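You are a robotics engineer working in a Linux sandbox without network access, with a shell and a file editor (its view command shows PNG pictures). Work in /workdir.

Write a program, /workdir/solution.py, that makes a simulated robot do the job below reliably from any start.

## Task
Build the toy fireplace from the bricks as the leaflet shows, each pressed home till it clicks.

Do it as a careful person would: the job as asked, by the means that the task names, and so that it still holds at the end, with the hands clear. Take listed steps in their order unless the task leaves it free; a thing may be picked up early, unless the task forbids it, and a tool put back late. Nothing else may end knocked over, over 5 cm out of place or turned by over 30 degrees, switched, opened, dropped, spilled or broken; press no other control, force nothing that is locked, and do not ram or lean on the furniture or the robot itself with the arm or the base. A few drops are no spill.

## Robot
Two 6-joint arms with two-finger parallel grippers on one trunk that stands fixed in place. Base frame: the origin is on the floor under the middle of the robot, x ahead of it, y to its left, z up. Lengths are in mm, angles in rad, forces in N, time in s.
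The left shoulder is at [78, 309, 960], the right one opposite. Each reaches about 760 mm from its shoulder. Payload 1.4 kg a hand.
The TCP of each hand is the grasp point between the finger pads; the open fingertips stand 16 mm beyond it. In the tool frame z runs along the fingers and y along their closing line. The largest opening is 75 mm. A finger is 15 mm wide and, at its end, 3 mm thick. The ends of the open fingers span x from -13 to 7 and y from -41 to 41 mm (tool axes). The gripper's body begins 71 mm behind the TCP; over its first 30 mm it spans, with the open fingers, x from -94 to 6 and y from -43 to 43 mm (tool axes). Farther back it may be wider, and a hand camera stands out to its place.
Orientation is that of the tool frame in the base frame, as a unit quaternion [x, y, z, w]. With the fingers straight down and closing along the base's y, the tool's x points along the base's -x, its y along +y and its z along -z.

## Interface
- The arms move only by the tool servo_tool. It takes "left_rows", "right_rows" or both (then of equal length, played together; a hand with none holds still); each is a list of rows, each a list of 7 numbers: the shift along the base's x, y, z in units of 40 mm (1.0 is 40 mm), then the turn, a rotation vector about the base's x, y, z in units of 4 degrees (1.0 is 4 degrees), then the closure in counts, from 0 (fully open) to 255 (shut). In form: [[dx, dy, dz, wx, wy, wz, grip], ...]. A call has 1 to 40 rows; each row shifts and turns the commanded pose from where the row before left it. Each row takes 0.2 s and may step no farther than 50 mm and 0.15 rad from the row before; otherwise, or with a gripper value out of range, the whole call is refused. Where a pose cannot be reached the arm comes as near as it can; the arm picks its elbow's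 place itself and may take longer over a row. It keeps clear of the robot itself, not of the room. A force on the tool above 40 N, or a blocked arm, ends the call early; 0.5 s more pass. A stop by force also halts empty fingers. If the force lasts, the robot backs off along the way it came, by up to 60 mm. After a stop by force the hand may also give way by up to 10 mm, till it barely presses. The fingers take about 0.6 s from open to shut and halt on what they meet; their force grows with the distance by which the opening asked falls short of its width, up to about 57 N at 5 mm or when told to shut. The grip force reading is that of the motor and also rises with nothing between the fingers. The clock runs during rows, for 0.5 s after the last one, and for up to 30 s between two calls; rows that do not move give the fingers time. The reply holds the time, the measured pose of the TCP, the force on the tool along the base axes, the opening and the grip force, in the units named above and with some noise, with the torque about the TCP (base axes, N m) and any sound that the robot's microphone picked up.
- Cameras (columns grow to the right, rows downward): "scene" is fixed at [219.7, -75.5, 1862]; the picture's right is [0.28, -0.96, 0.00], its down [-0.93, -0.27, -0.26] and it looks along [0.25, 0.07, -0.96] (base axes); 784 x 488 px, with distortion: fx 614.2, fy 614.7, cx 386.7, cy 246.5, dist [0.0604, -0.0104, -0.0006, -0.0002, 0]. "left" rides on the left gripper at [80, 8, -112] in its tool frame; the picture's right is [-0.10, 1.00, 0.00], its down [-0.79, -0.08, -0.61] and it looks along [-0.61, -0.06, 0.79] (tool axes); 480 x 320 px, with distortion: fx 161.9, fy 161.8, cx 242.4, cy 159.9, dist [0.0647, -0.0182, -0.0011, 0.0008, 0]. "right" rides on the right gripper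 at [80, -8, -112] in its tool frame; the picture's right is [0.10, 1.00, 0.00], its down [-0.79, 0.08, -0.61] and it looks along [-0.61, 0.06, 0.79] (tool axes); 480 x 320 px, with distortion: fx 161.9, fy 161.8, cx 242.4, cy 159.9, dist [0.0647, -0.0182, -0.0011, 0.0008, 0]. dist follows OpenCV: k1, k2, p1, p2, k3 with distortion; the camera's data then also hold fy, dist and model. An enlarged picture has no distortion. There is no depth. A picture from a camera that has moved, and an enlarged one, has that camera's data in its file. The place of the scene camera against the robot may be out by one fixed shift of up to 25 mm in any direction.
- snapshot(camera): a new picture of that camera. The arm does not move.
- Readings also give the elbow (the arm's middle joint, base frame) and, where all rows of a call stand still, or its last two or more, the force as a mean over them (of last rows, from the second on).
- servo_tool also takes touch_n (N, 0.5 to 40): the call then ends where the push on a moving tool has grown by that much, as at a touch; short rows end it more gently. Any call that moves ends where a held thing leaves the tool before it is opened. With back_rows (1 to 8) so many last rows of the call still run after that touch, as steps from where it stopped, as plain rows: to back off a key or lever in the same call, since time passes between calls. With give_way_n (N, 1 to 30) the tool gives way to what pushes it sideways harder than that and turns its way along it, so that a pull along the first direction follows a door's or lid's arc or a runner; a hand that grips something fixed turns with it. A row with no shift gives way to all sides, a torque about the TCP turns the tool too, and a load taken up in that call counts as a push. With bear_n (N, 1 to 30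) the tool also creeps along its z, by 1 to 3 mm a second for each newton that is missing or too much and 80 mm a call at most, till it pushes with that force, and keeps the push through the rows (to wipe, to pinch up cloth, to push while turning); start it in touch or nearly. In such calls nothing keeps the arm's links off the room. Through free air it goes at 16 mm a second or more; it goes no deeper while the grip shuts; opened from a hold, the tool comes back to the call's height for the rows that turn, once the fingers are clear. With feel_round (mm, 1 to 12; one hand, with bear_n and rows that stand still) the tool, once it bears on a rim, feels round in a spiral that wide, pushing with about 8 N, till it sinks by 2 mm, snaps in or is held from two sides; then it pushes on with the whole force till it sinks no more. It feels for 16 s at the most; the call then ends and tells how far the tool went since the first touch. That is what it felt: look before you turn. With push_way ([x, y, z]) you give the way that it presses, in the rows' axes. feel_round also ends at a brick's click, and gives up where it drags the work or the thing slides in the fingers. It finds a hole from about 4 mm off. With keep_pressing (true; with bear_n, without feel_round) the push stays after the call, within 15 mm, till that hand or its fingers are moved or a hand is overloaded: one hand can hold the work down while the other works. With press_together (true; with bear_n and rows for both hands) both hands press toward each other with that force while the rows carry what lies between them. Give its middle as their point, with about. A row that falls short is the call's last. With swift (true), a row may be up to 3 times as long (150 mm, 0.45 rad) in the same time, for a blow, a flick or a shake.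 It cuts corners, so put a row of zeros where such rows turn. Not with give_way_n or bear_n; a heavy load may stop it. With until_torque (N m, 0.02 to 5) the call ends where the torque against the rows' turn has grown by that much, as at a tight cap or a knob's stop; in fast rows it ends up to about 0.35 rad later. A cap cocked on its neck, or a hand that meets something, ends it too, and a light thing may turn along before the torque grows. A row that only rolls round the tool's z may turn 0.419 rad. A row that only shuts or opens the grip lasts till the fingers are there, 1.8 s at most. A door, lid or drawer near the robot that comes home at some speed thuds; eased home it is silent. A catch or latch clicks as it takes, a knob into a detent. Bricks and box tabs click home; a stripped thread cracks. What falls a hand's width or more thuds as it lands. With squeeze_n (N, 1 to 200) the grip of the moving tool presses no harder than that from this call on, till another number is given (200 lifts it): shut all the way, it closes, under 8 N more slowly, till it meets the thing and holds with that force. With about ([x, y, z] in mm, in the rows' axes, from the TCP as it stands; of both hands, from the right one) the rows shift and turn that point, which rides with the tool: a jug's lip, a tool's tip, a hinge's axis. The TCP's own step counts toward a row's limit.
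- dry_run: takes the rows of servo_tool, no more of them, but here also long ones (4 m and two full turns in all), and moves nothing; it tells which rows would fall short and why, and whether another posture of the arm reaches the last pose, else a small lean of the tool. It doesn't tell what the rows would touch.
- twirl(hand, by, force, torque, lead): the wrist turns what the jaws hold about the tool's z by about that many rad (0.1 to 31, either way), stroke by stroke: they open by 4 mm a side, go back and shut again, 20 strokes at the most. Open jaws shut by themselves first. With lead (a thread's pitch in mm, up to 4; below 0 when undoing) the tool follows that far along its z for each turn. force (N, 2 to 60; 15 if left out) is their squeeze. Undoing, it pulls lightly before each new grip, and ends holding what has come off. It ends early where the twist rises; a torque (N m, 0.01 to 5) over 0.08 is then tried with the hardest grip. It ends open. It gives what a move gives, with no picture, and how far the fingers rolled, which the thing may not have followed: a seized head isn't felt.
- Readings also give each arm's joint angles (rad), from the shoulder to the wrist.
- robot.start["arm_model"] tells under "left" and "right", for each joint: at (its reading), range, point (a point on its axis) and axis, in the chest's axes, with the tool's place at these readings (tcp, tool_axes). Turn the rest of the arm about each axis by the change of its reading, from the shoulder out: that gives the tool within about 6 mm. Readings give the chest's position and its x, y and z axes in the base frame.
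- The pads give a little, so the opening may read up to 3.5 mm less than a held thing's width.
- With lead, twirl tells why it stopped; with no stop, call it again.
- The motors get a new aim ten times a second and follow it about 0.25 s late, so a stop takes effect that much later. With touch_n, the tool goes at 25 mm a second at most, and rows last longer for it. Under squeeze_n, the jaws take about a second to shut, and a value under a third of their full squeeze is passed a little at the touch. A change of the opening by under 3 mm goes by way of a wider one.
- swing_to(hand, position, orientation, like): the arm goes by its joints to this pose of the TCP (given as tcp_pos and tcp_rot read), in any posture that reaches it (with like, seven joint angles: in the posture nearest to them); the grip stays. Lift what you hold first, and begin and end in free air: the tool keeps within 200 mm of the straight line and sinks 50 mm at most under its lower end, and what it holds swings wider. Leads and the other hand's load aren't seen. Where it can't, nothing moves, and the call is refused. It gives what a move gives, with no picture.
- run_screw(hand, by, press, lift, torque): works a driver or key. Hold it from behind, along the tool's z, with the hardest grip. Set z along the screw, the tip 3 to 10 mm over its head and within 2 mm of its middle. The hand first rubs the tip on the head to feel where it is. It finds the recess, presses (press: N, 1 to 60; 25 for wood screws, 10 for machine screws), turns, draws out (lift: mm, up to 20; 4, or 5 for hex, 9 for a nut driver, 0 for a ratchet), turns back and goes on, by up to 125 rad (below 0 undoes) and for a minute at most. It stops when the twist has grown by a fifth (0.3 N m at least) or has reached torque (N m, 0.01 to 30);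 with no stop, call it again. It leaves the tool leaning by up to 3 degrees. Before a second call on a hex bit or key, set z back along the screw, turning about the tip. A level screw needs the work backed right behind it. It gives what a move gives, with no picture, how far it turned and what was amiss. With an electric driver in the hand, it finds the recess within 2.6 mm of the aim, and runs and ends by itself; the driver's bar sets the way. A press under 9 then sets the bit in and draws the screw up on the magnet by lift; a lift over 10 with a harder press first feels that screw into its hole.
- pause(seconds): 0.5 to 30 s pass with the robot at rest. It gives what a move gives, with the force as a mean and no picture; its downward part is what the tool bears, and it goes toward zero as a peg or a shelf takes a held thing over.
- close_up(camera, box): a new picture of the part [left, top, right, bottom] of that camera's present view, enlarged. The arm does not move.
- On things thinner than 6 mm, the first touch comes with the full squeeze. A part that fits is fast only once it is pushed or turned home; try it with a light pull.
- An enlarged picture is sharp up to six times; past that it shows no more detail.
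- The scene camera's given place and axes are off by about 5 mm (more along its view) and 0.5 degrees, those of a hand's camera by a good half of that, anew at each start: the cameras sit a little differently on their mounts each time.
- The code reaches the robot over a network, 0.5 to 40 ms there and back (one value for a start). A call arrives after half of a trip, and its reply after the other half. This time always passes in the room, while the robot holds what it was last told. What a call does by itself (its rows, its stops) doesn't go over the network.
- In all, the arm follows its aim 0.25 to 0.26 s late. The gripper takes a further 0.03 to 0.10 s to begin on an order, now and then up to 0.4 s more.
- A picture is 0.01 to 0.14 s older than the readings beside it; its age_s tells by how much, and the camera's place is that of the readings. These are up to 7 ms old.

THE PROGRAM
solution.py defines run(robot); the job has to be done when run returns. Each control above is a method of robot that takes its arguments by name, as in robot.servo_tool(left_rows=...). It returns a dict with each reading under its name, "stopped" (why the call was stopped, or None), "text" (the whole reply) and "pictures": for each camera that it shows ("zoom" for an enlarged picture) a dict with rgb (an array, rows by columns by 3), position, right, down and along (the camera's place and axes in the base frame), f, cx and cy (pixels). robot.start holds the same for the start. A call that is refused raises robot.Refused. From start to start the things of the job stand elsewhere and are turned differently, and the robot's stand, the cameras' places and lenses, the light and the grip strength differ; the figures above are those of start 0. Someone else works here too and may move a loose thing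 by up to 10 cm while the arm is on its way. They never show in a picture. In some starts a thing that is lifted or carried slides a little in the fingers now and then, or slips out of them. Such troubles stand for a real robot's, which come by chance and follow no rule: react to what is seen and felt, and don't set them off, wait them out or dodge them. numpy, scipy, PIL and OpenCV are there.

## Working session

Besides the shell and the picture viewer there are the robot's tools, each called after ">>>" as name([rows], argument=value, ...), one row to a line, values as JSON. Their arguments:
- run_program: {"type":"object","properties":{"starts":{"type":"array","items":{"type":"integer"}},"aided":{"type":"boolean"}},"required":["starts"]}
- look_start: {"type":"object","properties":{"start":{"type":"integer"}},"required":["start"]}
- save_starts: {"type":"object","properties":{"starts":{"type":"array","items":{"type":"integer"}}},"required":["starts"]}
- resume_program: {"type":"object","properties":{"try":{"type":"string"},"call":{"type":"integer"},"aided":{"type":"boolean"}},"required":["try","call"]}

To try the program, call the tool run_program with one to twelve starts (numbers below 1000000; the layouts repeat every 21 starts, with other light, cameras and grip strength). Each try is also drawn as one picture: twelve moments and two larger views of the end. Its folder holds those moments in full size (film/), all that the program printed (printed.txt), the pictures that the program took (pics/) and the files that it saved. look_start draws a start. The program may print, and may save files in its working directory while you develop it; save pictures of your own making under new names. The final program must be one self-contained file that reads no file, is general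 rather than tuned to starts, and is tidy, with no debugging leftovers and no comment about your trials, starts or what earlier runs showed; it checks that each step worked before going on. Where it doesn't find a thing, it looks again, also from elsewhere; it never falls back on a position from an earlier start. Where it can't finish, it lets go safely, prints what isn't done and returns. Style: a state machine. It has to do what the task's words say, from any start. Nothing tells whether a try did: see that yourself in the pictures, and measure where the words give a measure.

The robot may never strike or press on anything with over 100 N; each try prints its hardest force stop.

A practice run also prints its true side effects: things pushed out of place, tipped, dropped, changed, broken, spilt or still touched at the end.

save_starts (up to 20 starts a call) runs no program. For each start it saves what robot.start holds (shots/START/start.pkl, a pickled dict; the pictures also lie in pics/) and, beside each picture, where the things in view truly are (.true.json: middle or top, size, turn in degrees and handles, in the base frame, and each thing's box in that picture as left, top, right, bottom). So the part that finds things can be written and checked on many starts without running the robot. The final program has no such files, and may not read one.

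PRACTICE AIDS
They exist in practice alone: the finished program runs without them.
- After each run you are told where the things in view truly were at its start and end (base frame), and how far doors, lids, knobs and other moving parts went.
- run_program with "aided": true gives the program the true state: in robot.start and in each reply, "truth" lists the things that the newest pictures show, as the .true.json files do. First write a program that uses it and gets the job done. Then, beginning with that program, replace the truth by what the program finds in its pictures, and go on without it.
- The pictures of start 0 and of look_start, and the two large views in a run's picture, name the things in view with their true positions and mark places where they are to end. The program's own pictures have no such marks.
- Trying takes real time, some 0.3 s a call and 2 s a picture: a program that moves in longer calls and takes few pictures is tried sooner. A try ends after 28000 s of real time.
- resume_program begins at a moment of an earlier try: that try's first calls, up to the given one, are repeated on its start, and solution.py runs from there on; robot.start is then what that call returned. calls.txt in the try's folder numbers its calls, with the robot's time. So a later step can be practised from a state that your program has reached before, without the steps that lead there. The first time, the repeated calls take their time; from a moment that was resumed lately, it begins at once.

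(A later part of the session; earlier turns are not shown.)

>>> run_program(starts=[20,32,33,34,35,36,37,39,40,42,46,47])

```text
start 20: the program ran to its end; ended at 1146 s after 745 calls; force stops 0; side effects: none; picture: runs/030_start20/film.png
truly, at the start (base frame, mm): green base plate middle [490.0, -156.0, 745.0], turned -97.0 degrees; black one-by-four brick middle [353.0, -135.0, 752.0], turned -160.0 degrees; black one-by-four brick middle [612.0, -346.0, 752.0], turned -70.0 degrees; orange two-by-two sloped brick middle [409.0, -307.0, 752.0], turned 13.0 degrees; beige two-by-three building plate middle [566.0, -15.0, 745.0], turned -28.0 degrees; beige two-by-three building plate middle [350.0, -239.0, 745.0], turned 72.0 degrees; red two-by-two brick middle [464.0, 117.0, 752.0], turned -99.0 degrees; red two-by-two brick middle [391.0, -71.0, 752.0], turned 121.0 degrees; red two-by-two brick middle [380.0, 71.0, 752.0], turned -152.0 degrees; red two-by-two brick middle [331.0, -529.0, 752.0], turned 7.0 degrees; white two-by-six arch brick middle [302.0, -372.0, 752.0], turned -86.0 degrees; white one-by-two brick middle [611.0, -217.0, 752.0], turned 79.0 degrees; white one-by-two brick middle [416.0, 217.0, 752.0], turned -127.0 degrees; brown two-by-four building plate middle [486.0, -2.0, 745.0], turned 13.0 degrees; brown two-by-four building plate middle [611.0, -131.0, 745.0], turned -7.0 degrees; grey two-by-two sloped brick middle [445.0, -392.0, 752.0], turned -92.0 degrees
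truly, at the end (base frame, mm): green base plate middle [493.0, -154.0, 745.0], turned -99.0 degrees; black one-by-four brick middle [454.0, -147.0, 758.0], turned -99.0 degrees; black one-by-four brick middle [454.0, -147.0, 777.0], turned 81.0 degrees; orange two-by-two sloped brick middle [478.0, -151.0, 758.0], turned -9.0 degrees; beige two-by-three building plate middle [505.0, -180.0, 752.0], turned -99.0 degrees; beige two-by-three building plate middle [513.0, -133.0, 752.0], turned 81.0 degrees; red two-by-two brick middle [485.0, -104.0, 777.0], turned -9.0 degrees; red two-by-two brick middle [470.0, -199.0, 758.0], turned 81.0 degrees; red two-by-two brick middle [485.0, -104.0, 758.0], turned 171.0 degrees; red two-by-two brick middle [470.0, -199.0, 777.0], turned 81.0 degrees; white two-by-six arch brick middle [478.0, -151.0, 796.0], turned -99.0 degrees; white one-by-two brick middle [468.0, -206.0, 797.0], turned -9.0 degrees; white one-by-two brick middle [487.0, -96.0, 796.0], turned -9.0 degrees; brown two-by-four building plate middle [472.0, -183.0, 809.0], turned 81.0 degrees; brown two-by-four building plate middle [483.0, -120.0, 809.0], turned 81.0 degrees; grey two-by-two sloped brick middle [475.0, -167.0, 822.0], turned -99.0 degrees
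built 19 latched 19 finished True calls 745 real 1800

start 32: the program ran to its end; ended at 999 s after 638 calls; force stops 0; side effects: none; picture: runs/030_start32/film.png
truly, at the start (base frame, mm): green base plate middle [473.0, -53.0, 745.0], turned 159.0 degrees; black one-by-four brick middle [425.0, -177.0, 752.0], turned 178.0 degrees; black one-by-four brick middle [333.0, -158.0, 752.0], turned 120.0 degrees; orange two-by-two sloped brick middle [558.0, -277.0, 752.0], turned 3.0 degrees; beige two-by-three building plate middle [521.0, -177.0, 745.0], turned -17.0 degrees; beige two-by-three building plate middle [352.0, -534.0, 745.0], turned 130.0 degrees; red two-by-two brick middle [336.0, -47.0, 752.0], turned 38.0 degrees; red two-by-two brick middle [415.0, 143.0, 752.0], turned -49.0 degrees; red two-by-two brick middle [512.0, 114.0, 752.0], turned -138.0 degrees; red two-by-two brick middle [457.0, -333.0, 752.0], turned -156.0 degrees; white two-by-six arch brick middle [481.0, -458.0, 752.0], turned -132.0 degrees; white one-by-two brick middle [549.0, -337.0, 752.0], turned 23.0 degrees; white one-by-two brick middle [521.0, 187.0, 752.0], turned -1.0 degrees; brown two-by-four building plate middle [548.0, 298.0, 745.0], turned 121.0 degrees; brown two-by-four building plate middle [379.0, -296.0, 745.0], turned 176.0 degrees; grey two-by-two sloped brick middle [618.0, -344.0, 752.0], turned 23.0 degrees
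truly, at the end (base frame, mm): green base plate middle [432.0, -22.0, 745.0], turned 145.0 degrees; black one-by-four brick middle [409.0, -55.0, 758.0], turned -35.0 degrees; black one-by-four brick middle [409.0, -55.0, 777.0], turned 145.0 degrees; orange two-by-two sloped brick middle [423.0, -35.0, 758.0], turned 55.0 degrees; beige two-by-three building plate middle [461.0, -23.0, 752.0], turned -35.0 degrees; beige two-by-three building plate middle [422.0, 4.0, 752.0], turned -35.0 degrees; red two-by-two brick middle [463.0, -63.0, 758.0], turned -35.0 degrees; red two-by-two brick middle [384.0, -8.0, 758.0], turned 55.0 degrees; red two-by-two brick middle [384.0, -8.0, 777.0], turned -35.0 degrees; red two-by-two brick middle [463.0, -63.0, 777.0], turned -125.0 degrees; white two-by-six arch brick middle [423.0, -36.0, 796.0], turned 145.0 degrees; white one-by-two brick middle [469.0, -68.0, 797.0], turned 55.0 degrees; white one-by-two brick middle [377.0, -3.0, 796.0], turned -125.0 degrees; brown two-by-four building plate middle [397.0, -17.0, 809.0], turned 145.0 degrees; brown two-by-four building plate middle [449.0, -54.0, 809.0], turned 145.0 degrees; grey two-by-two sloped brick middle [410.0, -26.0, 822.0], turned 145.0 degrees
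built 19 latched 19 finished True calls 638 real 1632

start 33: the program ran to its end; ended at 1210 s after 762 calls; force stops 0; side effects: none; picture: runs/030_start33/film.png
truly, at the start (base frame, mm): green base plate middle [547.0, -202.0, 745.0], turned -91.0 degrees; black one-by-four brick middle [532.0, 239.0, 752.0], turned 14.0 degrees; black one-by-four brick middle [395.0, -424.0, 752.0], turned -28.0 degrees; orange two-by-two sloped brick middle [483.0, -591.0, 752.0], turned 168.0 degrees; beige two-by-three building plate middle [704.0, 220.0, 745.0], turned -5.0 degrees; beige two-by-three building plate middle [449.0, -256.0, 745.0], turned 174.0 degrees; red two-by-two brick middle [381.0, 33.0, 752.0], turned 59.0 degrees; red two-by-two brick middle [535.0, -23.0, 752.0], turned -31.0 degrees; red two-by-two brick middle [527.0, -87.0, 752.0], turned -2.0 degrees; red two-by-two brick middle [567.0, -342.0, 752.0], turned 125.0 degrees; white two-by-six arch brick middle [678.0, -237.0, 752.0], turned -146.0 degrees; white one-by-two brick middle [368.0, -542.0, 752.0], turned -79.0 degrees; white one-by-two brick middle [731.0, 43.0, 752.0], turned 163.0 degrees; brown two-by-four building plate middle [494.0, 51.0, 745.0], turned 118.0 degrees; brown two-by-four building plate middle [386.0, -184.0, 745.0], turned -107.0 degrees; grey two-by-two sloped brick middle [641.0, -363.0, 752.0], turned -155.0 degrees
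truly, at the end (base frame, mm): green base plate middle [519.0, -214.0, 745.0], turned -81.0 degrees; black one-by-four brick middle [480.0, -220.0, 777.0], turned 99.0 degrees; black one-by-four brick middle [480.0, -220.0, 758.0], turned 99.0 degrees; orange two-by-two sloped brick middle [504.0, -216.0, 758.0], turned 9.0 degrees; beige two-by-three building plate middle [531.0, -188.0, 752.0], turned 99.0 degrees; beige two-by-three building plate middle [539.0, -235.0, 752.0], turned -80.0 degrees; red two-by-two brick middle [511.0, -264.0, 758.0], turned 99.0 degrees; red two-by-two brick middle [496.0, -169.0, 777.0], turned -80.0 degrees; red two-by-two brick middle [496.0, -169.0, 758.0], turned 99.0 degrees; red two-by-two brick middle [512.0, -264.0, 777.0], turned 99.0 degrees; white two-by-six arch brick middle [504.0, -216.0, 797.0], turned -81.0 degrees; white one-by-two brick middle [513.0, -272.0, 797.0], turned -171.0 degrees; white one-by-two brick middle [495.0, -161.0, 796.0], turned -170.0 degrees; brown two-by-four building plate middle [499.0, -185.0, 809.0], turned -80.0 degrees; brown two-by-four building plate middle [509.0, -248.0, 809.0], turned -81.0 degrees; grey two-by-two sloped brick middle [501.0, -201.0, 822.0], turned 99.0 degrees
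built 19 latched 19 finished True calls 762 real 1871

start 34: the program ran to its end; ended at 1216 s after 739 calls; force stops 0; side effects: none; picture: runs/030_start34/film.png
truly, at the start (base frame, mm): green base plate middle [486.0, -8.0, 745.0], turned 125.0 degrees; black one-by-four brick middle [411.0, 336.0, 752.0], turned -4.0 degrees; black one-by-four brick middle [524.0, -385.0, 752.0], turned 5.0 degrees; orange two-by-two sloped brick middle [363.0, -54.0, 752.0], turned -141.0 degrees; beige two-by-three building plate middle [678.0, -13.0, 745.0], turned 92.0 degrees; beige two-by-three building plate middle [485.0, -327.0, 745.0], turned -92.0 degrees; red two-by-two brick middle [675.0, 310.0, 752.0], turned -172.0 degrees; red two-by-two brick middle [646.0, 99.0, 752.0], turned -164.0 degrees; red two-by-two brick middle [432.0, 157.0, 752.0], turned 100.0 degrees; red two-by-two brick middle [616.0, -86.0, 752.0], turned -162.0 degrees; white two-by-six arch brick middle [502.0, -189.0, 752.0], turned -87.0 degrees; white one-by-two brick middle [600.0, -318.0, 752.0], turned 98.0 degrees; white one-by-two brick middle [557.0, 121.0, 752.0], turned -179.0 degrees; brown two-by-four building plate middle [550.0, 346.0, 745.0], turned 107.0 degrees; brown two-by-four building plate middle [565.0, 210.0, 745.0], turned -46.0 degrees; grey two-by-two sloped brick middle [693.0, -275.0, 752.0], turned -86.0 degrees
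truly, at the end (base frame, mm): green base plate middle [428.0, -17.0, 745.0], turned 121.0 degrees; black one-by-four brick middle [394.0, -38.0, 758.0], turned -59.0 degrees; black one-by-four brick middle [394.0, -38.0, 777.0], turned 121.0 degrees; orange two-by-two sloped brick middle [415.0, -25.0, 758.0], turned 31.0 degrees; beige two-by-three building plate middle [454.0, -29.0, 752.0], turned 121.0 degrees; beige two-by-three building plate middle [429.0, 12.0, 752.0], turned -59.0 degrees; red two-by-two brick middle [440.0, -66.0, 777.0], turned 121.0 degrees; red two-by-two brick middle [390.0, 16.0, 777.0], turned -149.0 degrees; red two-by-two brick middle [440.0, -66.0, 758.0], turned 31.0 degrees; red two-by-two brick middle [390.0, 16.0, 758.0], turned -149.0 degrees; white two-by-six arch brick middle [415.0, -25.0, 796.0], turned 121.0 degrees; white one-by-two brick middle [444.0, -73.0, 797.0], turned 31.0 degrees; white one-by-two brick middle [386.0, 23.0, 796.0], turned 31.0 degrees; brown two-by-four building plate middle [398.0, 2.0, 809.0], turned -59.0 degrees; brown two-by-four building plate middle [431.0, -52.0, 809.0], turned -59.0 degrees; grey two-by-two sloped brick middle [406.0, -11.0, 822.0], turned 121.0 degrees
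built 19 latched 19 finished True calls 739 real 1842

start 35: the program ran to its end; ended at 947 s after 612 calls; force stops 0; side effects: none; picture: runs/030_start35/film.png
truly, at the start (base frame, mm): green base plate middle [489.0, -51.0, 745.0], turned -96.0 degrees; black one-by-four brick middle [601.0, 87.0, 752.0], turned -166.0 degrees; black one-by-four brick middle [603.0, -194.0, 752.0], turned -23.0 degrees; orange two-by-two sloped brick middle [444.0, -195.0, 752.0], turned 41.0 degrees; beige two-by-three building plate middle [366.0, -247.0, 745.0], turned 143.0 degrees; beige two-by-three building plate middle [346.0, -509.0, 745.0], turned 18.0 degrees; red two-by-two brick middle [410.0, 150.0, 752.0], turned -68.0 degrees; red two-by-two brick middle [378.0, 32.0, 752.0], turned 118.0 degrees; red two-by-two brick middle [486.0, 98.0, 752.0], turned 170.0 degrees; red two-by-two brick middle [554.0, -566.0, 752.0], turned -105.0 degrees; white two-by-six arch brick middle [465.0, -429.0, 752.0], turned -115.0 degrees; white one-by-two brick middle [589.0, -499.0, 752.0], turned 97.0 degrees; white one-by-two brick middle [340.0, 224.0, 752.0], turned -170.0 degrees; brown two-by-four building plate middle [363.0, -129.0, 745.0], turned -39.0 degrees; brown two-by-four building plate middle [466.0, 183.0, 745.0], turned -85.0 degrees; grey two-by-two sloped brick middle [434.0, -286.0, 752.0], turned 145.0 degrees
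truly, at the end (base frame, mm): green base plate middle [466.0, -66.0, 745.0], turned -84.0 degrees; black one-by-four brick middle [426.0, -71.0, 777.0], turned 96.0 degrees; black one-by-four brick middle [426.0, -71.0, 758.0], turned 96.0 degrees; orange two-by-two sloped brick middle [450.0, -68.0, 758.0], turned 6.0 degrees; beige two-by-three building plate middle [479.0, -40.0, 752.0], turned 96.0 degrees; beige two-by-three building plate middle [484.0, -88.0, 752.0], turned -84.0 degrees; red two-by-two brick middle [455.0, -116.0, 777.0], turned 6.0 degrees; red two-by-two brick middle [455.0, -116.0, 758.0], turned 96.0 degrees; red two-by-two brick middle [445.0, -20.0, 758.0], turned -174.0 degrees; red two-by-two brick middle [445.0, -20.0, 777.0], turned 6.0 degrees; white two-by-six arch brick middle [450.0, -68.0, 797.0], turned -84.0 degrees; white one-by-two brick middle [456.0, -124.0, 797.0], turned -174.0 degrees; white one-by-two brick middle [444.0, -12.0, 797.0], turned -174.0 degrees; brown two-by-four building plate middle [454.0, -100.0, 809.0], turned 96.0 degrees; brown two-by-four building plate middle [447.0, -36.0, 809.0], turned -84.0 degrees; grey two-by-two sloped brick middle [452.0, -84.0, 822.0], turned -84.0 degrees
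built 19 latched 19 finished True calls 612 real 1486

start 36: the program ran to its end; ended at 1175 s after 713 calls; force stops 0; side effects: none; picture: runs/030_start36/film.png
truly, at the start (base frame, mm): green base plate middle [592.0, -96.0, 745.0], turned -174.0 degrees; black one-by-four brick middle [367.0, -181.0, 752.0], turned 100.0 degrees; black one-by-four brick middle [533.0, -300.0, 752.0], turned -56.0 degrees; orange two-by-two sloped brick middle [390.0, -536.0, 752.0], turned -106.0 degrees; beige two-by-three building plate middle [416.0, 65.0, 745.0], turned -59.0 degrees; beige two-by-three building plate middle [554.0, -379.0, 745.0], turned 18.0 degrees; red two-by-two brick middle [493.0, 23.0, 752.0], turned -21.0 degrees; red two-by-two brick middle [466.0, 274.0, 752.0], turned -119.0 degrees; red two-by-two brick middle [589.0, 267.0, 752.0], turned -72.0 degrees; red two-by-two brick middle [574.0, -206.0, 752.0], turned -113.0 degrees; white two-by-six arch brick middle [409.0, -277.0, 752.0], turned 143.0 degrees; white one-by-two brick middle [543.0, -532.0, 752.0], turned 19.0 degrees; white one-by-two brick middle [481.0, 333.0, 752.0], turned 145.0 degrees; brown two-by-four building plate middle [615.0, 339.0, 745.0], turned 116.0 degrees; brown two-by-four building plate middle [639.0, 108.0, 745.0], turned -141.0 degrees; grey two-by-two sloped brick middle [650.0, -281.0, 752.0], turned -159.0 degrees
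truly, at the end (base frame, mm): green base plate middle [481.0, -135.0, 745.0], turned -174.0 degrees; black one-by-four brick middle [477.0, -96.0, 777.0], turned 6.0 degrees; black one-by-four brick middle [477.0, -96.0, 758.0], turned 6.0 degrees; orange two-by-two sloped brick middle [479.0, -119.0, 758.0], turned -84.0 degrees; beige two-by-three building plate middle [507.0, -149.0, 752.0], turned 6.0 degrees; beige two-by-three building plate middle [459.0, -154.0, 752.0], turned -174.0 degrees; red two-by-two brick middle [432.0, -125.0, 758.0], turned 96.0 degrees; red two-by-two brick middle [432.0, -125.0, 777.0], turned 96.0 degrees; red two-by-two brick middle [527.0, -114.0, 777.0], turned 6.0 degrees; red two-by-two brick middle [527.0, -114.0, 758.0], turned 6.0 degrees; white two-by-six arch brick middle [479.0, -119.0, 796.0], turned -174.0 degrees; white one-by-two brick middle [535.0, -113.0, 797.0], turned 96.0 degrees; white one-by-two brick middle [424.0, -125.0, 797.0], turned 96.0 degrees; brown two-by-four building plate middle [448.0, -123.0, 809.0], turned -174.0 degrees; brown two-by-four building plate middle [511.0, -116.0, 809.0], turned -174.0 degrees; grey two-by-two sloped brick middle [495.0, -118.0, 822.0], turned 6.0 degrees
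built 19 latched 19 finished True calls 713 real 1835

start 37: the program ran to its end; ended at 1263 s after 791 calls; force stops 0; side effects: none; picture: runs/030_start37/film.png
truly, at the start (base frame, mm): green base plate middle [664.0, -100.0, 745.0], turned 77.0 degrees; black one-by-four brick middle [483.0, -26.0, 752.0], turned -138.0 degrees; black one-by-four brick middle [539.0, -283.0, 752.0], turned 5.0 degrees; orange two-by-two sloped brick middle [663.0, -259.0, 752.0], turned -76.0 degrees; beige two-by-three building plate middle [430.0, 387.0, 745.0], turned -54.0 degrees; beige two-by-three building plate middle [455.0, -236.0, 745.0], turned 122.0 degrees; red two-by-two brick middle [621.0, 68.0, 752.0], turned -171.0 degrees; red two-by-two brick middle [600.0, 205.0, 752.0], turned 156.0 degrees; red two-by-two brick middle [627.0, 275.0, 752.0], turned -110.0 degrees; red two-by-two brick middle [724.0, -401.0, 752.0], turned 136.0 degrees; white two-by-six arch brick middle [449.0, -117.0, 752.0], turned 24.0 degrees; white one-by-two brick middle [470.0, -381.0, 752.0], turned 122.0 degrees; white one-by-two brick middle [450.0, 238.0, 752.0], turned 42.0 degrees; brown two-by-four building plate middle [528.0, 291.0, 745.0], turned 167.0 degrees; brown two-by-four building plate middle [503.0, 86.0, 745.0], turned -80.0 degrees; grey two-by-two sloped brick middle [533.0, -498.0, 752.0], turned 130.0 degrees
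truly, at the end (base frame, mm): green base plate middle [489.0, -138.0, 745.0], turned 122.0 degrees; black one-by-four brick middle [523.0, -116.0, 777.0], turned -58.0 degrees; black one-by-four brick middle [523.0, -116.0, 758.0], turned 122.0 degrees; orange two-by-two sloped brick middle [503.0, -129.0, 758.0], turned -148.0 degrees; beige two-by-three building plate middle [489.0, -166.0, 752.0], turned -58.0 degrees; beige two-by-three building plate middle [463.0, -126.0, 752.0], turned 122.0 degrees; red two-by-two brick middle [528.0, -170.0, 777.0], turned 32.0 degrees; red two-by-two brick middle [478.0, -88.0, 758.0], turned 122.0 degrees; red two-by-two brick middle [528.0, -170.0, 758.0], turned 122.0 degrees; red two-by-two brick middle [478.0, -88.0, 777.0], turned 122.0 degrees; white two-by-six arch brick middle [503.0, -129.0, 796.0], turned -58.0 degrees; white one-by-two brick middle [533.0, -177.0, 796.0], turned -148.0 degrees; white one-by-two brick middle [474.0, -82.0, 797.0], turned 32.0 degrees; brown two-by-four building plate middle [520.0, -156.0, 809.0], turned 122.0 degrees; brown two-by-four building plate middle [486.0, -102.0, 809.0], turned 122.0 degrees; grey two-by-two sloped brick middle [495.0, -115.0, 822.0], turned 122.0 degrees
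built 17 latched 17 finished False calls 791 real 1905

start 39: the program ran to its end; ended at 1016 s after 653 calls; force stops 0; side effects: none; picture: runs/030_start39/film.png
truly, at the start (base frame, mm): green base plate middle [396.0, 24.0, 745.0], turned 168.0 degrees; black one-by-four brick middle [555.0, 98.0, 752.0], turned -146.0 degrees; black one-by-four brick middle [660.0, -296.0, 752.0], turned -53.0 degrees; orange two-by-two sloped brick middle [434.0, -222.0, 752.0], turned -8.0 degrees; beige two-by-three building plate middle [562.0, 297.0, 745.0], turned -149.0 degrees; beige two-by-three building plate middle [376.0, -232.0, 745.0], turned 86.0 degrees; red two-by-two brick middle [510.0, 193.0, 752.0], turned -166.0 degrees; red two-by-two brick middle [585.0, 161.0, 752.0], turned 96.0 degrees; red two-by-two brick middle [343.0, 250.0, 752.0], turned -125.0 degrees; red two-by-two brick middle [477.0, -125.0, 752.0], turned -40.0 degrees; white two-by-six arch brick middle [367.0, -394.0, 752.0], turned 155.0 degrees; white one-by-two brick middle [540.0, -104.0, 752.0], turned -27.0 degrees; white one-by-two brick middle [414.0, 343.0, 752.0], turned -47.0 degrees; brown two-by-four building plate middle [594.0, 381.0, 745.0], turned -107.0 degrees; brown two-by-four building plate middle [356.0, 160.0, 745.0], turned -55.0 degrees; grey two-by-two sloped brick middle [398.0, -95.0, 752.0], turned 133.0 degrees
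truly, at the end (base frame, mm): green base plate middle [397.0, 22.0, 745.0], turned 168.0 degrees; black one-by-four brick middle [405.0, 61.0, 758.0], turned 168.0 degrees; black one-by-four brick middle [405.0, 61.0, 777.0], turned 168.0 degrees; orange two-by-two sloped brick middle [400.0, 38.0, 758.0], turned -102.0 degrees; beige two-by-three building plate middle [417.0, 1.0, 752.0], turned 168.0 degrees; beige two-by-three building plate middle [370.0, 11.0, 752.0], turned 168.0 degrees; red two-by-two brick middle [353.0, 48.0, 758.0], turned 168.0 degrees; red two-by-two brick middle [447.0, 28.0, 777.0], turned -102.0 degrees; red two-by-two brick middle [447.0, 28.0, 758.0], turned 168.0 degrees; red two-by-two brick middle [353.0, 48.0, 777.0], turned 168.0 degrees; white two-by-six arch brick middle [400.0, 38.0, 796.0], turned 168.0 degrees; white one-by-two brick middle [345.0, 49.0, 797.0], turned -102.0 degrees; white one-by-two brick middle [455.0, 26.0, 797.0], turned -102.0 degrees; brown two-by-four building plate middle [369.0, 44.0, 809.0], turned -12.0 degrees; brown two-by-four building plate middle [431.0, 31.0, 809.0], turned -12.0 degrees; grey two-by-two sloped brick middle [384.0, 41.0, 822.0], turned 168.0 degrees
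built 19 latched 19 finished True calls 653 real 1595

start 40: the program ran to its end; ended at 1231 s after 743 calls; force stops 0; side effects: none; picture: runs/030_start40/film.png
truly, at the start (base frame, mm): green base plate middle [472.0, 76.0, 745.0], turned 42.0 degrees; black one-by-four brick middle [671.0, 154.0, 752.0], turned -140.0 degrees; black one-by-four brick middle [500.0, -82.0, 752.0], turned -77.0 degrees; orange two-by-two sloped brick middle [401.0, -151.0, 752.0], turned 77.0 degrees; beige two-by-three building plate middle [750.0, 368.0, 745.0], turned 138.0 degrees; beige two-by-three building plate middle [568.0, -417.0, 745.0], turned -16.0 degrees; red two-by-two brick middle [506.0, 476.0, 752.0], turned 72.0 degrees; red two-by-two brick middle [633.0, 265.0, 752.0], turned 53.0 degrees; red two-by-two brick middle [639.0, 70.0, 752.0], turned -8.0 degrees; red two-by-two brick middle [561.0, -337.0, 752.0], turned 75.0 degrees; white two-by-six arch brick middle [581.0, -158.0, 752.0], turned -53.0 degrees; white one-by-two brick middle [427.0, -470.0, 752.0], turned -166.0 degrees; white one-by-two brick middle [549.0, 266.0, 752.0], turned -30.0 degrees; brown two-by-four building plate middle [534.0, 338.0, 745.0], turned -3.0 degrees; brown two-by-four building plate middle [464.0, 237.0, 745.0], turned -169.0 degrees; grey two-by-two sloped brick middle [411.0, -256.0, 752.0], turned -172.0 degrees
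truly, at the end (base frame, mm): green base plate middle [469.0, 67.0, 745.0], turned 42.0 degrees; black one-by-four brick middle [496.0, 37.0, 758.0], turned 42.0 degrees; black one-by-four brick middle [496.0, 37.0, 777.0], turned -138.0 degrees; orange two-by-two sloped brick middle [480.0, 55.0, 758.0], turned 132.0 degrees; beige two-by-three building plate middle [476.0, 95.0, 752.0], turned -138.0 degrees; beige two-by-three building plate middle [441.0, 63.0, 752.0], turned 42.0 degrees; red two-by-two brick middle [516.0, 87.0, 777.0], turned 132.0 degrees; red two-by-two brick middle [444.0, 23.0, 777.0], turned 42.0 degrees; red two-by-two brick middle [516.0, 87.0, 758.0], turned 42.0 degrees; red two-by-two brick middle [444.0, 23.0, 758.0], turned -48.0 degrees; white two-by-six arch brick middle [480.0, 55.0, 796.0], turned 42.0 degrees; white one-by-two brick middle [438.0, 17.0, 797.0], turned -48.0 degrees; white one-by-two brick middle [522.0, 92.0, 797.0], turned -48.0 degrees; brown two-by-four building plate middle [456.0, 33.0, 809.0], turned -138.0 degrees; brown two-by-four building plate middle [504.0, 76.0, 809.0], turned 42.0 degrees; grey two-by-two sloped brick middle [492.0, 65.0, 822.0], turned 42.0 degrees
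built 19 latched 19 finished True calls 743 real 1890

start 42: the program ran to its end; ended at 1259 s after 784 calls; force stops 0; side effects: none; picture: runs/030_start42/film.png
truly, at the start (base frame, mm): green base plate middle [513.0, -189.0, 745.0], turned 11.0 degrees; black one-by-four brick middle [440.0, 114.0, 752.0], turned 2.0 degrees; black one-by-four brick middle [504.0, -386.0, 752.0], turned 1.0 degrees; orange two-by-two sloped brick middle [650.0, -438.0, 752.0], turned -59.0 degrees; beige two-by-three building plate middle [674.0, -12.0, 745.0], turned 171.0 degrees; beige two-by-three building plate middle [436.0, -562.0, 745.0], turned 89.0 degrees; red two-by-two brick middle [426.0, 19.0, 752.0], turned 54.0 degrees; red two-by-two brick middle [413.0, 202.0, 752.0], turned -71.0 degrees; red two-by-two brick middle [575.0, -72.0, 752.0], turned -59.0 degrees; red two-by-two brick middle [544.0, -483.0, 752.0], turned 84.0 degrees; white two-by-six arch brick middle [624.0, -349.0, 752.0], turned -61.0 degrees; white one-by-two brick middle [376.0, -468.0, 752.0], turned -131.0 degrees; white one-by-two brick middle [545.0, 119.0, 752.0], turned 24.0 degrees; brown two-by-four building plate middle [535.0, 255.0, 745.0], turned -16.0 degrees; brown two-by-four building plate middle [618.0, 272.0, 745.0], turned 74.0 degrees; grey two-by-two sloped brick middle [480.0, -432.0, 752.0], turned -125.0 degrees
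truly, at the end (base frame, mm): green base plate middle [442.0, -204.0, 745.0], turned 9.0 degrees; black one-by-four brick middle [448.0, -243.0, 777.0], turned 9.0 degrees; black one-by-four brick middle [448.0, -243.0, 758.0], turned 9.0 degrees; orange two-by-two sloped brick middle [445.0, -219.0, 758.0], turned 99.0 degrees; beige two-by-three building plate middle [463.0, -184.0, 752.0], turned -171.0 degrees; beige two-by-three building plate middle [416.0, -191.0, 752.0], turned 9.0 degrees; red two-by-two brick middle [492.0, -212.0, 758.0], turned -171.0 degrees; red two-by-two brick middle [492.0, -212.0, 777.0], turned -171.0 degrees; red two-by-two brick middle [397.0, -227.0, 777.0], turned 99.0 degrees; red two-by-two brick middle [397.0, -227.0, 758.0], turned 99.0 degrees; white two-by-six arch brick middle [445.0, -220.0, 797.0], turned -171.0 degrees; white one-by-two brick middle [389.0, -228.0, 796.0], turned 99.0 degrees; white one-by-two brick middle [500.0, -211.0, 797.0], turned -81.0 degrees; brown two-by-four building plate middle [476.0, -215.0, 809.0], turned 9.0 degrees; brown two-by-four building plate middle [413.0, -225.0, 809.0], turned -171.0 degrees; grey two-by-two sloped brick middle [429.0, -222.0, 822.0], turned -171.0 degrees
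built 19 latched 19 finished True calls 784 real 1880

start 46: the program ran to its end; ended at 223 s after 169 calls; force stops 0; side effects: none; picture: runs/030_start46/film.png
truly, at the start (base frame, mm): green base plate middle [402.0, 6.0, 745.0], turned 176.0 degrees; black one-by-four brick middle [260.0, 360.0, 752.0], turned 132.0 degrees; black one-by-four brick middle [287.0, -416.0, 752.0], turned 55.0 degrees; orange two-by-two sloped brick middle [262.0, -335.0, 752.0], turned -6.0 degrees; beige two-by-three building plate middle [476.0, 154.0, 745.0], turned 92.0 degrees; beige two-by-three building plate middle [438.0, -117.0, 745.0], turned -73.0 degrees; red two-by-two brick middle [262.0, 171.0, 752.0], turned -134.0 degrees; red two-by-two brick middle [578.0, 263.0, 752.0], turned 104.0 degrees; red two-by-two brick middle [544.0, 363.0, 752.0], turned 102.0 degrees; red two-by-two brick middle [400.0, -246.0, 752.0], turned -154.0 degrees; white two-by-six arch brick middle [511.0, -244.0, 752.0], turned -171.0 degrees; white one-by-two brick middle [558.0, -74.0, 752.0], turned 167.0 degrees; white one-by-two brick middle [523.0, 220.0, 752.0], turned 51.0 degrees; brown two-by-four building plate middle [275.0, 432.0, 745.0], turned -11.0 degrees; brown two-by-four building plate middle [357.0, 225.0, 745.0], turned -61.0 degrees; grey two-by-two sloped brick middle [278.0, -68.0, 752.0], turned -97.0 degrees
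truly, at the end (base frame, mm): green base plate middle [402.0, 6.0, 745.0], turned 176.0 degrees; black one-by-four brick middle [405.0, 46.0, 758.0], turned 176.0 degrees; black one-by-four brick middle [405.0, 46.0, 777.0], turned -4.0 degrees; orange two-by-two sloped brick middle [264.0, -300.0, 752.0], turned -105.0 degrees; beige two-by-three building plate middle [476.0, 154.0, 745.0], turned 92.0 degrees; beige two-by-three building plate middle [438.0, -117.0, 745.0], turned -73.0 degrees; red two-by-two brick middle [262.0, 171.0, 752.0], turned -134.0 degrees; red two-by-two brick middle [578.0, 263.0, 752.0], turned 104.0 degrees; red two-by-two brick middle [544.0, 363.0, 752.0], turned 102.0 degrees; red two-by-two brick middle [400.0, -246.0, 752.0], turned -154.0 degrees; white two-by-six arch brick middle [511.0, -244.0, 752.0], turned -171.0 degrees; white one-by-two brick middle [558.0, -74.0, 752.0], turned 167.0 degrees; white one-by-two brick middle [523.0, 220.0, 752.0], turned 51.0 degrees; brown two-by-four building plate middle [275.0, 432.0, 745.0], turned -11.0 degrees; brown two-by-four building plate middle [357.0, 225.0, 745.0], turned -61.0 degrees; grey two-by-two sloped brick middle [278.0, -68.0, 752.0], turned -97.0 degrees
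built 2 latched 2 finished False calls 169 real 382

start 47: the program ran to its end; ended at 1278 s after 830 calls; force stops 0; side effects: none; picture: runs/030_start47/film.png
truly, at the start (base frame, mm): green base plate middle [546.0, -180.0, 745.0], turned 179.0 degrees; black one-by-four brick middle [512.0, -26.0, 752.0], turned -137.0 degrees; black one-by-four brick middle [655.0, -325.0, 752.0], turned -157.0 degrees; orange two-by-two sloped brick middle [368.0, -305.0, 752.0], turned -64.0 degrees; beige two-by-three building plate middle [577.0, 155.0, 745.0], turned 118.0 degrees; beige two-by-three building plate middle [428.0, -44.0, 745.0], turned -31.0 degrees; red two-by-two brick middle [594.0, -85.0, 752.0], turned 62.0 degrees; red two-by-two brick middle [632.0, 59.0, 752.0], turned -13.0 degrees; red two-by-two brick middle [440.0, 269.0, 752.0], turned 121.0 degrees; red two-by-two brick middle [507.0, -277.0, 752.0], turned 15.0 degrees; white two-by-six arch brick middle [575.0, -443.0, 752.0], turned 61.0 degrees; white one-by-two brick middle [659.0, -271.0, 752.0], turned -131.0 degrees; white one-by-two brick middle [474.0, 67.0, 752.0], turned -30.0 degrees; brown two-by-four building plate middle [455.0, 143.0, 745.0], turned -151.0 degrees; brown two-by-four building plate middle [631.0, 255.0, 745.0], turned 122.0 degrees; grey two-by-two sloped brick middle [421.0, -588.0, 752.0], turned -14.0 degrees
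truly, at the end (base frame, mm): green base plate middle [458.0, -198.0, 745.0], turned 176.0 degrees; black one-by-four brick middle [456.0, -238.0, 758.0], turned 176.0 degrees; black one-by-four brick middle [456.0, -238.0, 777.0], turned 176.0 degrees; orange two-by-two sloped brick middle [457.0, -214.0, 758.0], turned 86.0 degrees; beige two-by-three building plate middle [483.0, -183.0, 752.0], turned -4.0 degrees; beige two-by-three building plate middle [435.0, -180.0, 752.0], turned 176.0 degrees; red two-by-two brick middle [505.0, -217.0, 777.0], turned -94.0 degrees; red two-by-two brick middle [409.0, -211.0, 777.0], turned -94.0 degrees; red two-by-two brick middle [409.0, -211.0, 758.0], turned -94.0 degrees; red two-by-two brick middle [505.0, -217.0, 758.0], turned -4.0 degrees; white two-by-six arch brick middle [457.0, -214.0, 797.0], turned -4.0 degrees; white one-by-two brick middle [513.0, -218.0, 796.0], turned 86.0 degrees; white one-by-two brick middle [401.0, -210.0, 797.0], turned -94.0 degrees; brown two-by-four building plate middle [489.0, -216.0, 809.0], turned 176.0 degrees; brown two-by-four building plate middle [425.0, -212.0, 809.0], turned -4.0 degrees; grey two-by-two sloped brick middle [473.0, -215.0, 822.0], turned -4.0 degrees
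built 18 latched 18 finished False calls 830 real 1931
```

```bash
cd /workdir; ./st.py 030
```

```text
030_start20 whi~: bro~: bla:nP bla:P ora:pR bei:n|P bei~: bei:|nP red:nnP red:nnOpOR red:nP red~: red:nP whi~: whi:nnP whi:P whi~: whi:P bro:P bro:P gre:pR gre~: gre:OpR yel~: yel:nP yel~: yel:nP gre:P
      744 !! The fireplace is built.
030_start32 gre~:D bla:nP bla:nP ora~: ora:P bei:|P bei:|P red:OpR red:pR red:P red:nP whi:pnP whi:P whi:P bro:P bro:P gre:P gre~: gre:P yel:nP gre:P yel:P
      637 !! The fireplace is built.
030_start33 gre~:D gre~:D whi~:K bla:P bla~: bla:nP ora~: ora:pOR bei:n|nP bei~: bei:n|nP red:P red:P red:P red:nnP whi:P whi~: whi:P whi~: whi:P bro:P bro~: bro:P gre:pOr| gre~: gre:nnOpR gre:P yel:nn yel~: yel:P
      761 !! The fireplace is built.
030_start34 gre~:D gre~:D bei~:K bei~: bla:P bla:P ora:P bei:|P bei~: bei:nnn|nP red:P red~: red:P red~: red:pnP red~: red:P whi:nP whi:P whi~: whi:P bro:P bro:P gre:pOr| gre~: gre:pR gre:P yel:nP yel:P
      738 !! The fireplace is built.
030_start35 gre~:D bla:P bla:P ora:OP bei:|P bei:|nP red:P red:P red~: red:nP red:P whi:P whi:P whi:P bro:P bro:nnP gre:pR gre:pR yel:P yel:P gre:P
      611 !! The fireplace is built.
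030_start36 gre~: gre~:D bla:P bla:P ora:P bei:|P bei:|nP red:P red:nP red:P red~: red:P whi:npnP whi:nP whi:P bro~: bro:P bro~: bro:nP gre:P gre~: gre:npr| yel:P yel~: yel:nnpnpnnP gre:OOpOR
      712 !! The fireplace is built.
030_start37 whi~: gre~:D red~:K bla:P bla:P ora~: ora:P bei:|P bei~: bei:! bei:|P red:OP red~: red:P red~: red:nP red~: red:P whi:nP whi:nP whi~: whi:P bro~: bro:nP bro~: bro:P gre:P gre:P yel:P yel~: yel:pnpr!|!|!|!X!|!|!|! yel~:K!
      252 !! PICK: the beige 2x3 plate is not where it was
      734 !! CHECK: the yellow round brick is not seen at its place
      738 !! PRESS: the yellow round brick is not seen at its place
      742 !! PRESS: the yellow round brick is not seen at its place
      746 !! PRESS: the yellow round brick is not seen at its place
      754 !! RETAKE: an opening of 0 mm does not fit the yellow round brick
      758 !! PRESS: the yellow round brick is not seen at its place
      762 !! PRESS: the yellow round brick is not seen at its place
      766 !! PRESS: the yellow round brick is not seen at its place
      789 !! RAKE: the yellow round brick is not where it was
030_start39 bla:P bla~: bla:nP ora~: ora:P bei:|P bei:n|P red:nnP red:P red:P red:npnP whi:P whi:P whi:nnP bro:pnpnpnP bro:P gre:P gre~: gre:pR gre:P yel:P yel:P
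      652 !! The fireplace is built.
030_start40 red~: bla~:K! bla~:K bla~: bei~:K bla:nnP bla:nP ora:nnnnpR bei:|P bei~: bei:n|P red:P red:P red:P red:P whi:P whi~: whi:P whi:P bro:P bro:nP gre~: gre:P gre~: gre:pR yel:P gre~: gre:nP yel:P
      110 !! RAKE: the black 1x4 brick is not where it was
      742 !! The fireplace is built.
030_start42 gre~:D bei~:K ora~:K bla:P bla~: bla:nP ora~: ora:pR bei:|P bei~: bei:|nP red:P red:P red~: red:nP red~: red:nP whi:nP whi~: whi:P whi~: whi:P bro~: bro:P bro~: bro:nP gre:nP gre:npR gre:nOpR yel~: yel:P yel~: yel:P
      783 !! The fireplace is built.
030_start46 bla:P bla:P ora~: ora:!!!!!!!!!
      151 !! PICK: the right arm fell short
      153 !! RECOVER: the right arm fell short
      155 !! RECOVER: the right arm fell short
      157 !! RECOVER: the right arm fell short
      159 !! RECOVER: the right arm fell short
      161 !! RECOVER: the right arm fell short
      163 !! RECOVER: the right arm fell short
      165 !! RECOVER: the right arm fell short
      167 !! RECOVER: the right arm fell short
030_start47 gre~:D bla:P bla:P ora:nP bei:|P bei~: bei:|nP red:! red:P red~: red:P red~: red:P red~: red:nP whi:nP whi~: whi:nP whi~: whi:P bro~: bro:P bro~: bro:P gre~: gre:P gre:PO|P gre:P yel:P yel~: yel:pr!|!|!|!X!|!|np!|!
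      267 !! PICK: the red 2x2 brick is not where it was
      764 !! CHECK: the yellow round brick is not seen at its place
      768 !! PRESS: the yellow round brick is not seen at its place
      772 !! PRESS: the yellow round brick is not seen at its place
      776 !! PRESS: the yellow round brick is not seen at its place
      786 !! RETAKE: the yellow round brick is not seen at its place
      791 !! PRESS: the yellow round brick is not seen at its place
      805 !! PRESS: the yellow round brick is not seen at its place
      809 !! PRESS: the yellow round brick is not seen at its place
```

```bash
cd /workdir && ls && wc -l src/* && cat build.sh lg.sh
```

```text
__pycache__
build.sh
dev.py
exp
lg.sh
lib.py
mkrestore.py
mkstarts.py
mont.py
ns.py
pics
pics.py
py
replay.py
runs
seg.sh
shots
show.sh
sl.py
solution.py
src
src019
src021
src026
src030
st.py
start0
sub.py
tmp
tr.sh
run 017 (2 of 6): drag works; brick sat 3 mm higher in fingers than at last sight (hand had not sunk; 2-3.5 mm shifts in pad plane occur in many starts) broke in-hand fit; model hid loose brick from camera at pick
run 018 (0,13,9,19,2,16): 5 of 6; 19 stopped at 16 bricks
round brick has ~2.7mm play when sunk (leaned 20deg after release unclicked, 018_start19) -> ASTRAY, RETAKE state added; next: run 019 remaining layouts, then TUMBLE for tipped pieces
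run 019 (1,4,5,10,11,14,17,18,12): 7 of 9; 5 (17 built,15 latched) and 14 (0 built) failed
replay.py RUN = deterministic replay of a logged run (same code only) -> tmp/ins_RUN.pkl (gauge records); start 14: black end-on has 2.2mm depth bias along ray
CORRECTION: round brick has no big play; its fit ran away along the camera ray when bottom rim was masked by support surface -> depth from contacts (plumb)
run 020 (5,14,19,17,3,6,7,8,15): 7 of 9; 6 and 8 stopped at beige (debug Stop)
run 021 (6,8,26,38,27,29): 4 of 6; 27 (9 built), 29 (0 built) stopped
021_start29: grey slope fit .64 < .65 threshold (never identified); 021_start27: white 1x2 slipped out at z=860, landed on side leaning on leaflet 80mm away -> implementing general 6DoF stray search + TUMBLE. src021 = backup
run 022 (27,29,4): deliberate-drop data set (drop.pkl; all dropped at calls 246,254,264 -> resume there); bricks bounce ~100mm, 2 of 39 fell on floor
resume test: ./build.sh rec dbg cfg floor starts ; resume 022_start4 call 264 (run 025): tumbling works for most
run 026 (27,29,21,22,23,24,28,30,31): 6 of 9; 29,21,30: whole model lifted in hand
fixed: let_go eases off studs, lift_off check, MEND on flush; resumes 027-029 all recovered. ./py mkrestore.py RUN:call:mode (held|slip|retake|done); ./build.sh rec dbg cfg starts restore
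   162 src/a_base.py
   152 src/b_shapes.py
   347 src/c_vision.py
   249 src/d_arm.py
   210 src/e_table.py
   557 src/f_plan.py
   747 src/g_builder.py
  2424 total
#!/bin/bash
cd /workdir
if [ -z "$1" ]; then cat src/[a-z]_*.py > solution.py; else cat src/[a-z]_*.py > solution.py; for f in "$@"; do cat exp/$f.py >> solution.py; done; fi
cat src/[a-z]_*.py > lib.py
python3 -m py_compile solution.py
#!/bin/bash
# lg.sh run from to : log lines between call numbers
awk -v a=$2 -v b=$3 '{n=$1+0; if(n>0) c=n; if(c>=a&&c<=b) print}' /workdir/runs/$1/log.txt | sed -e 's/^ */ /' -e 's/-0\.0\b/0/g' -e 's/\b0\.\([0-9]\)/.\1/g'
```

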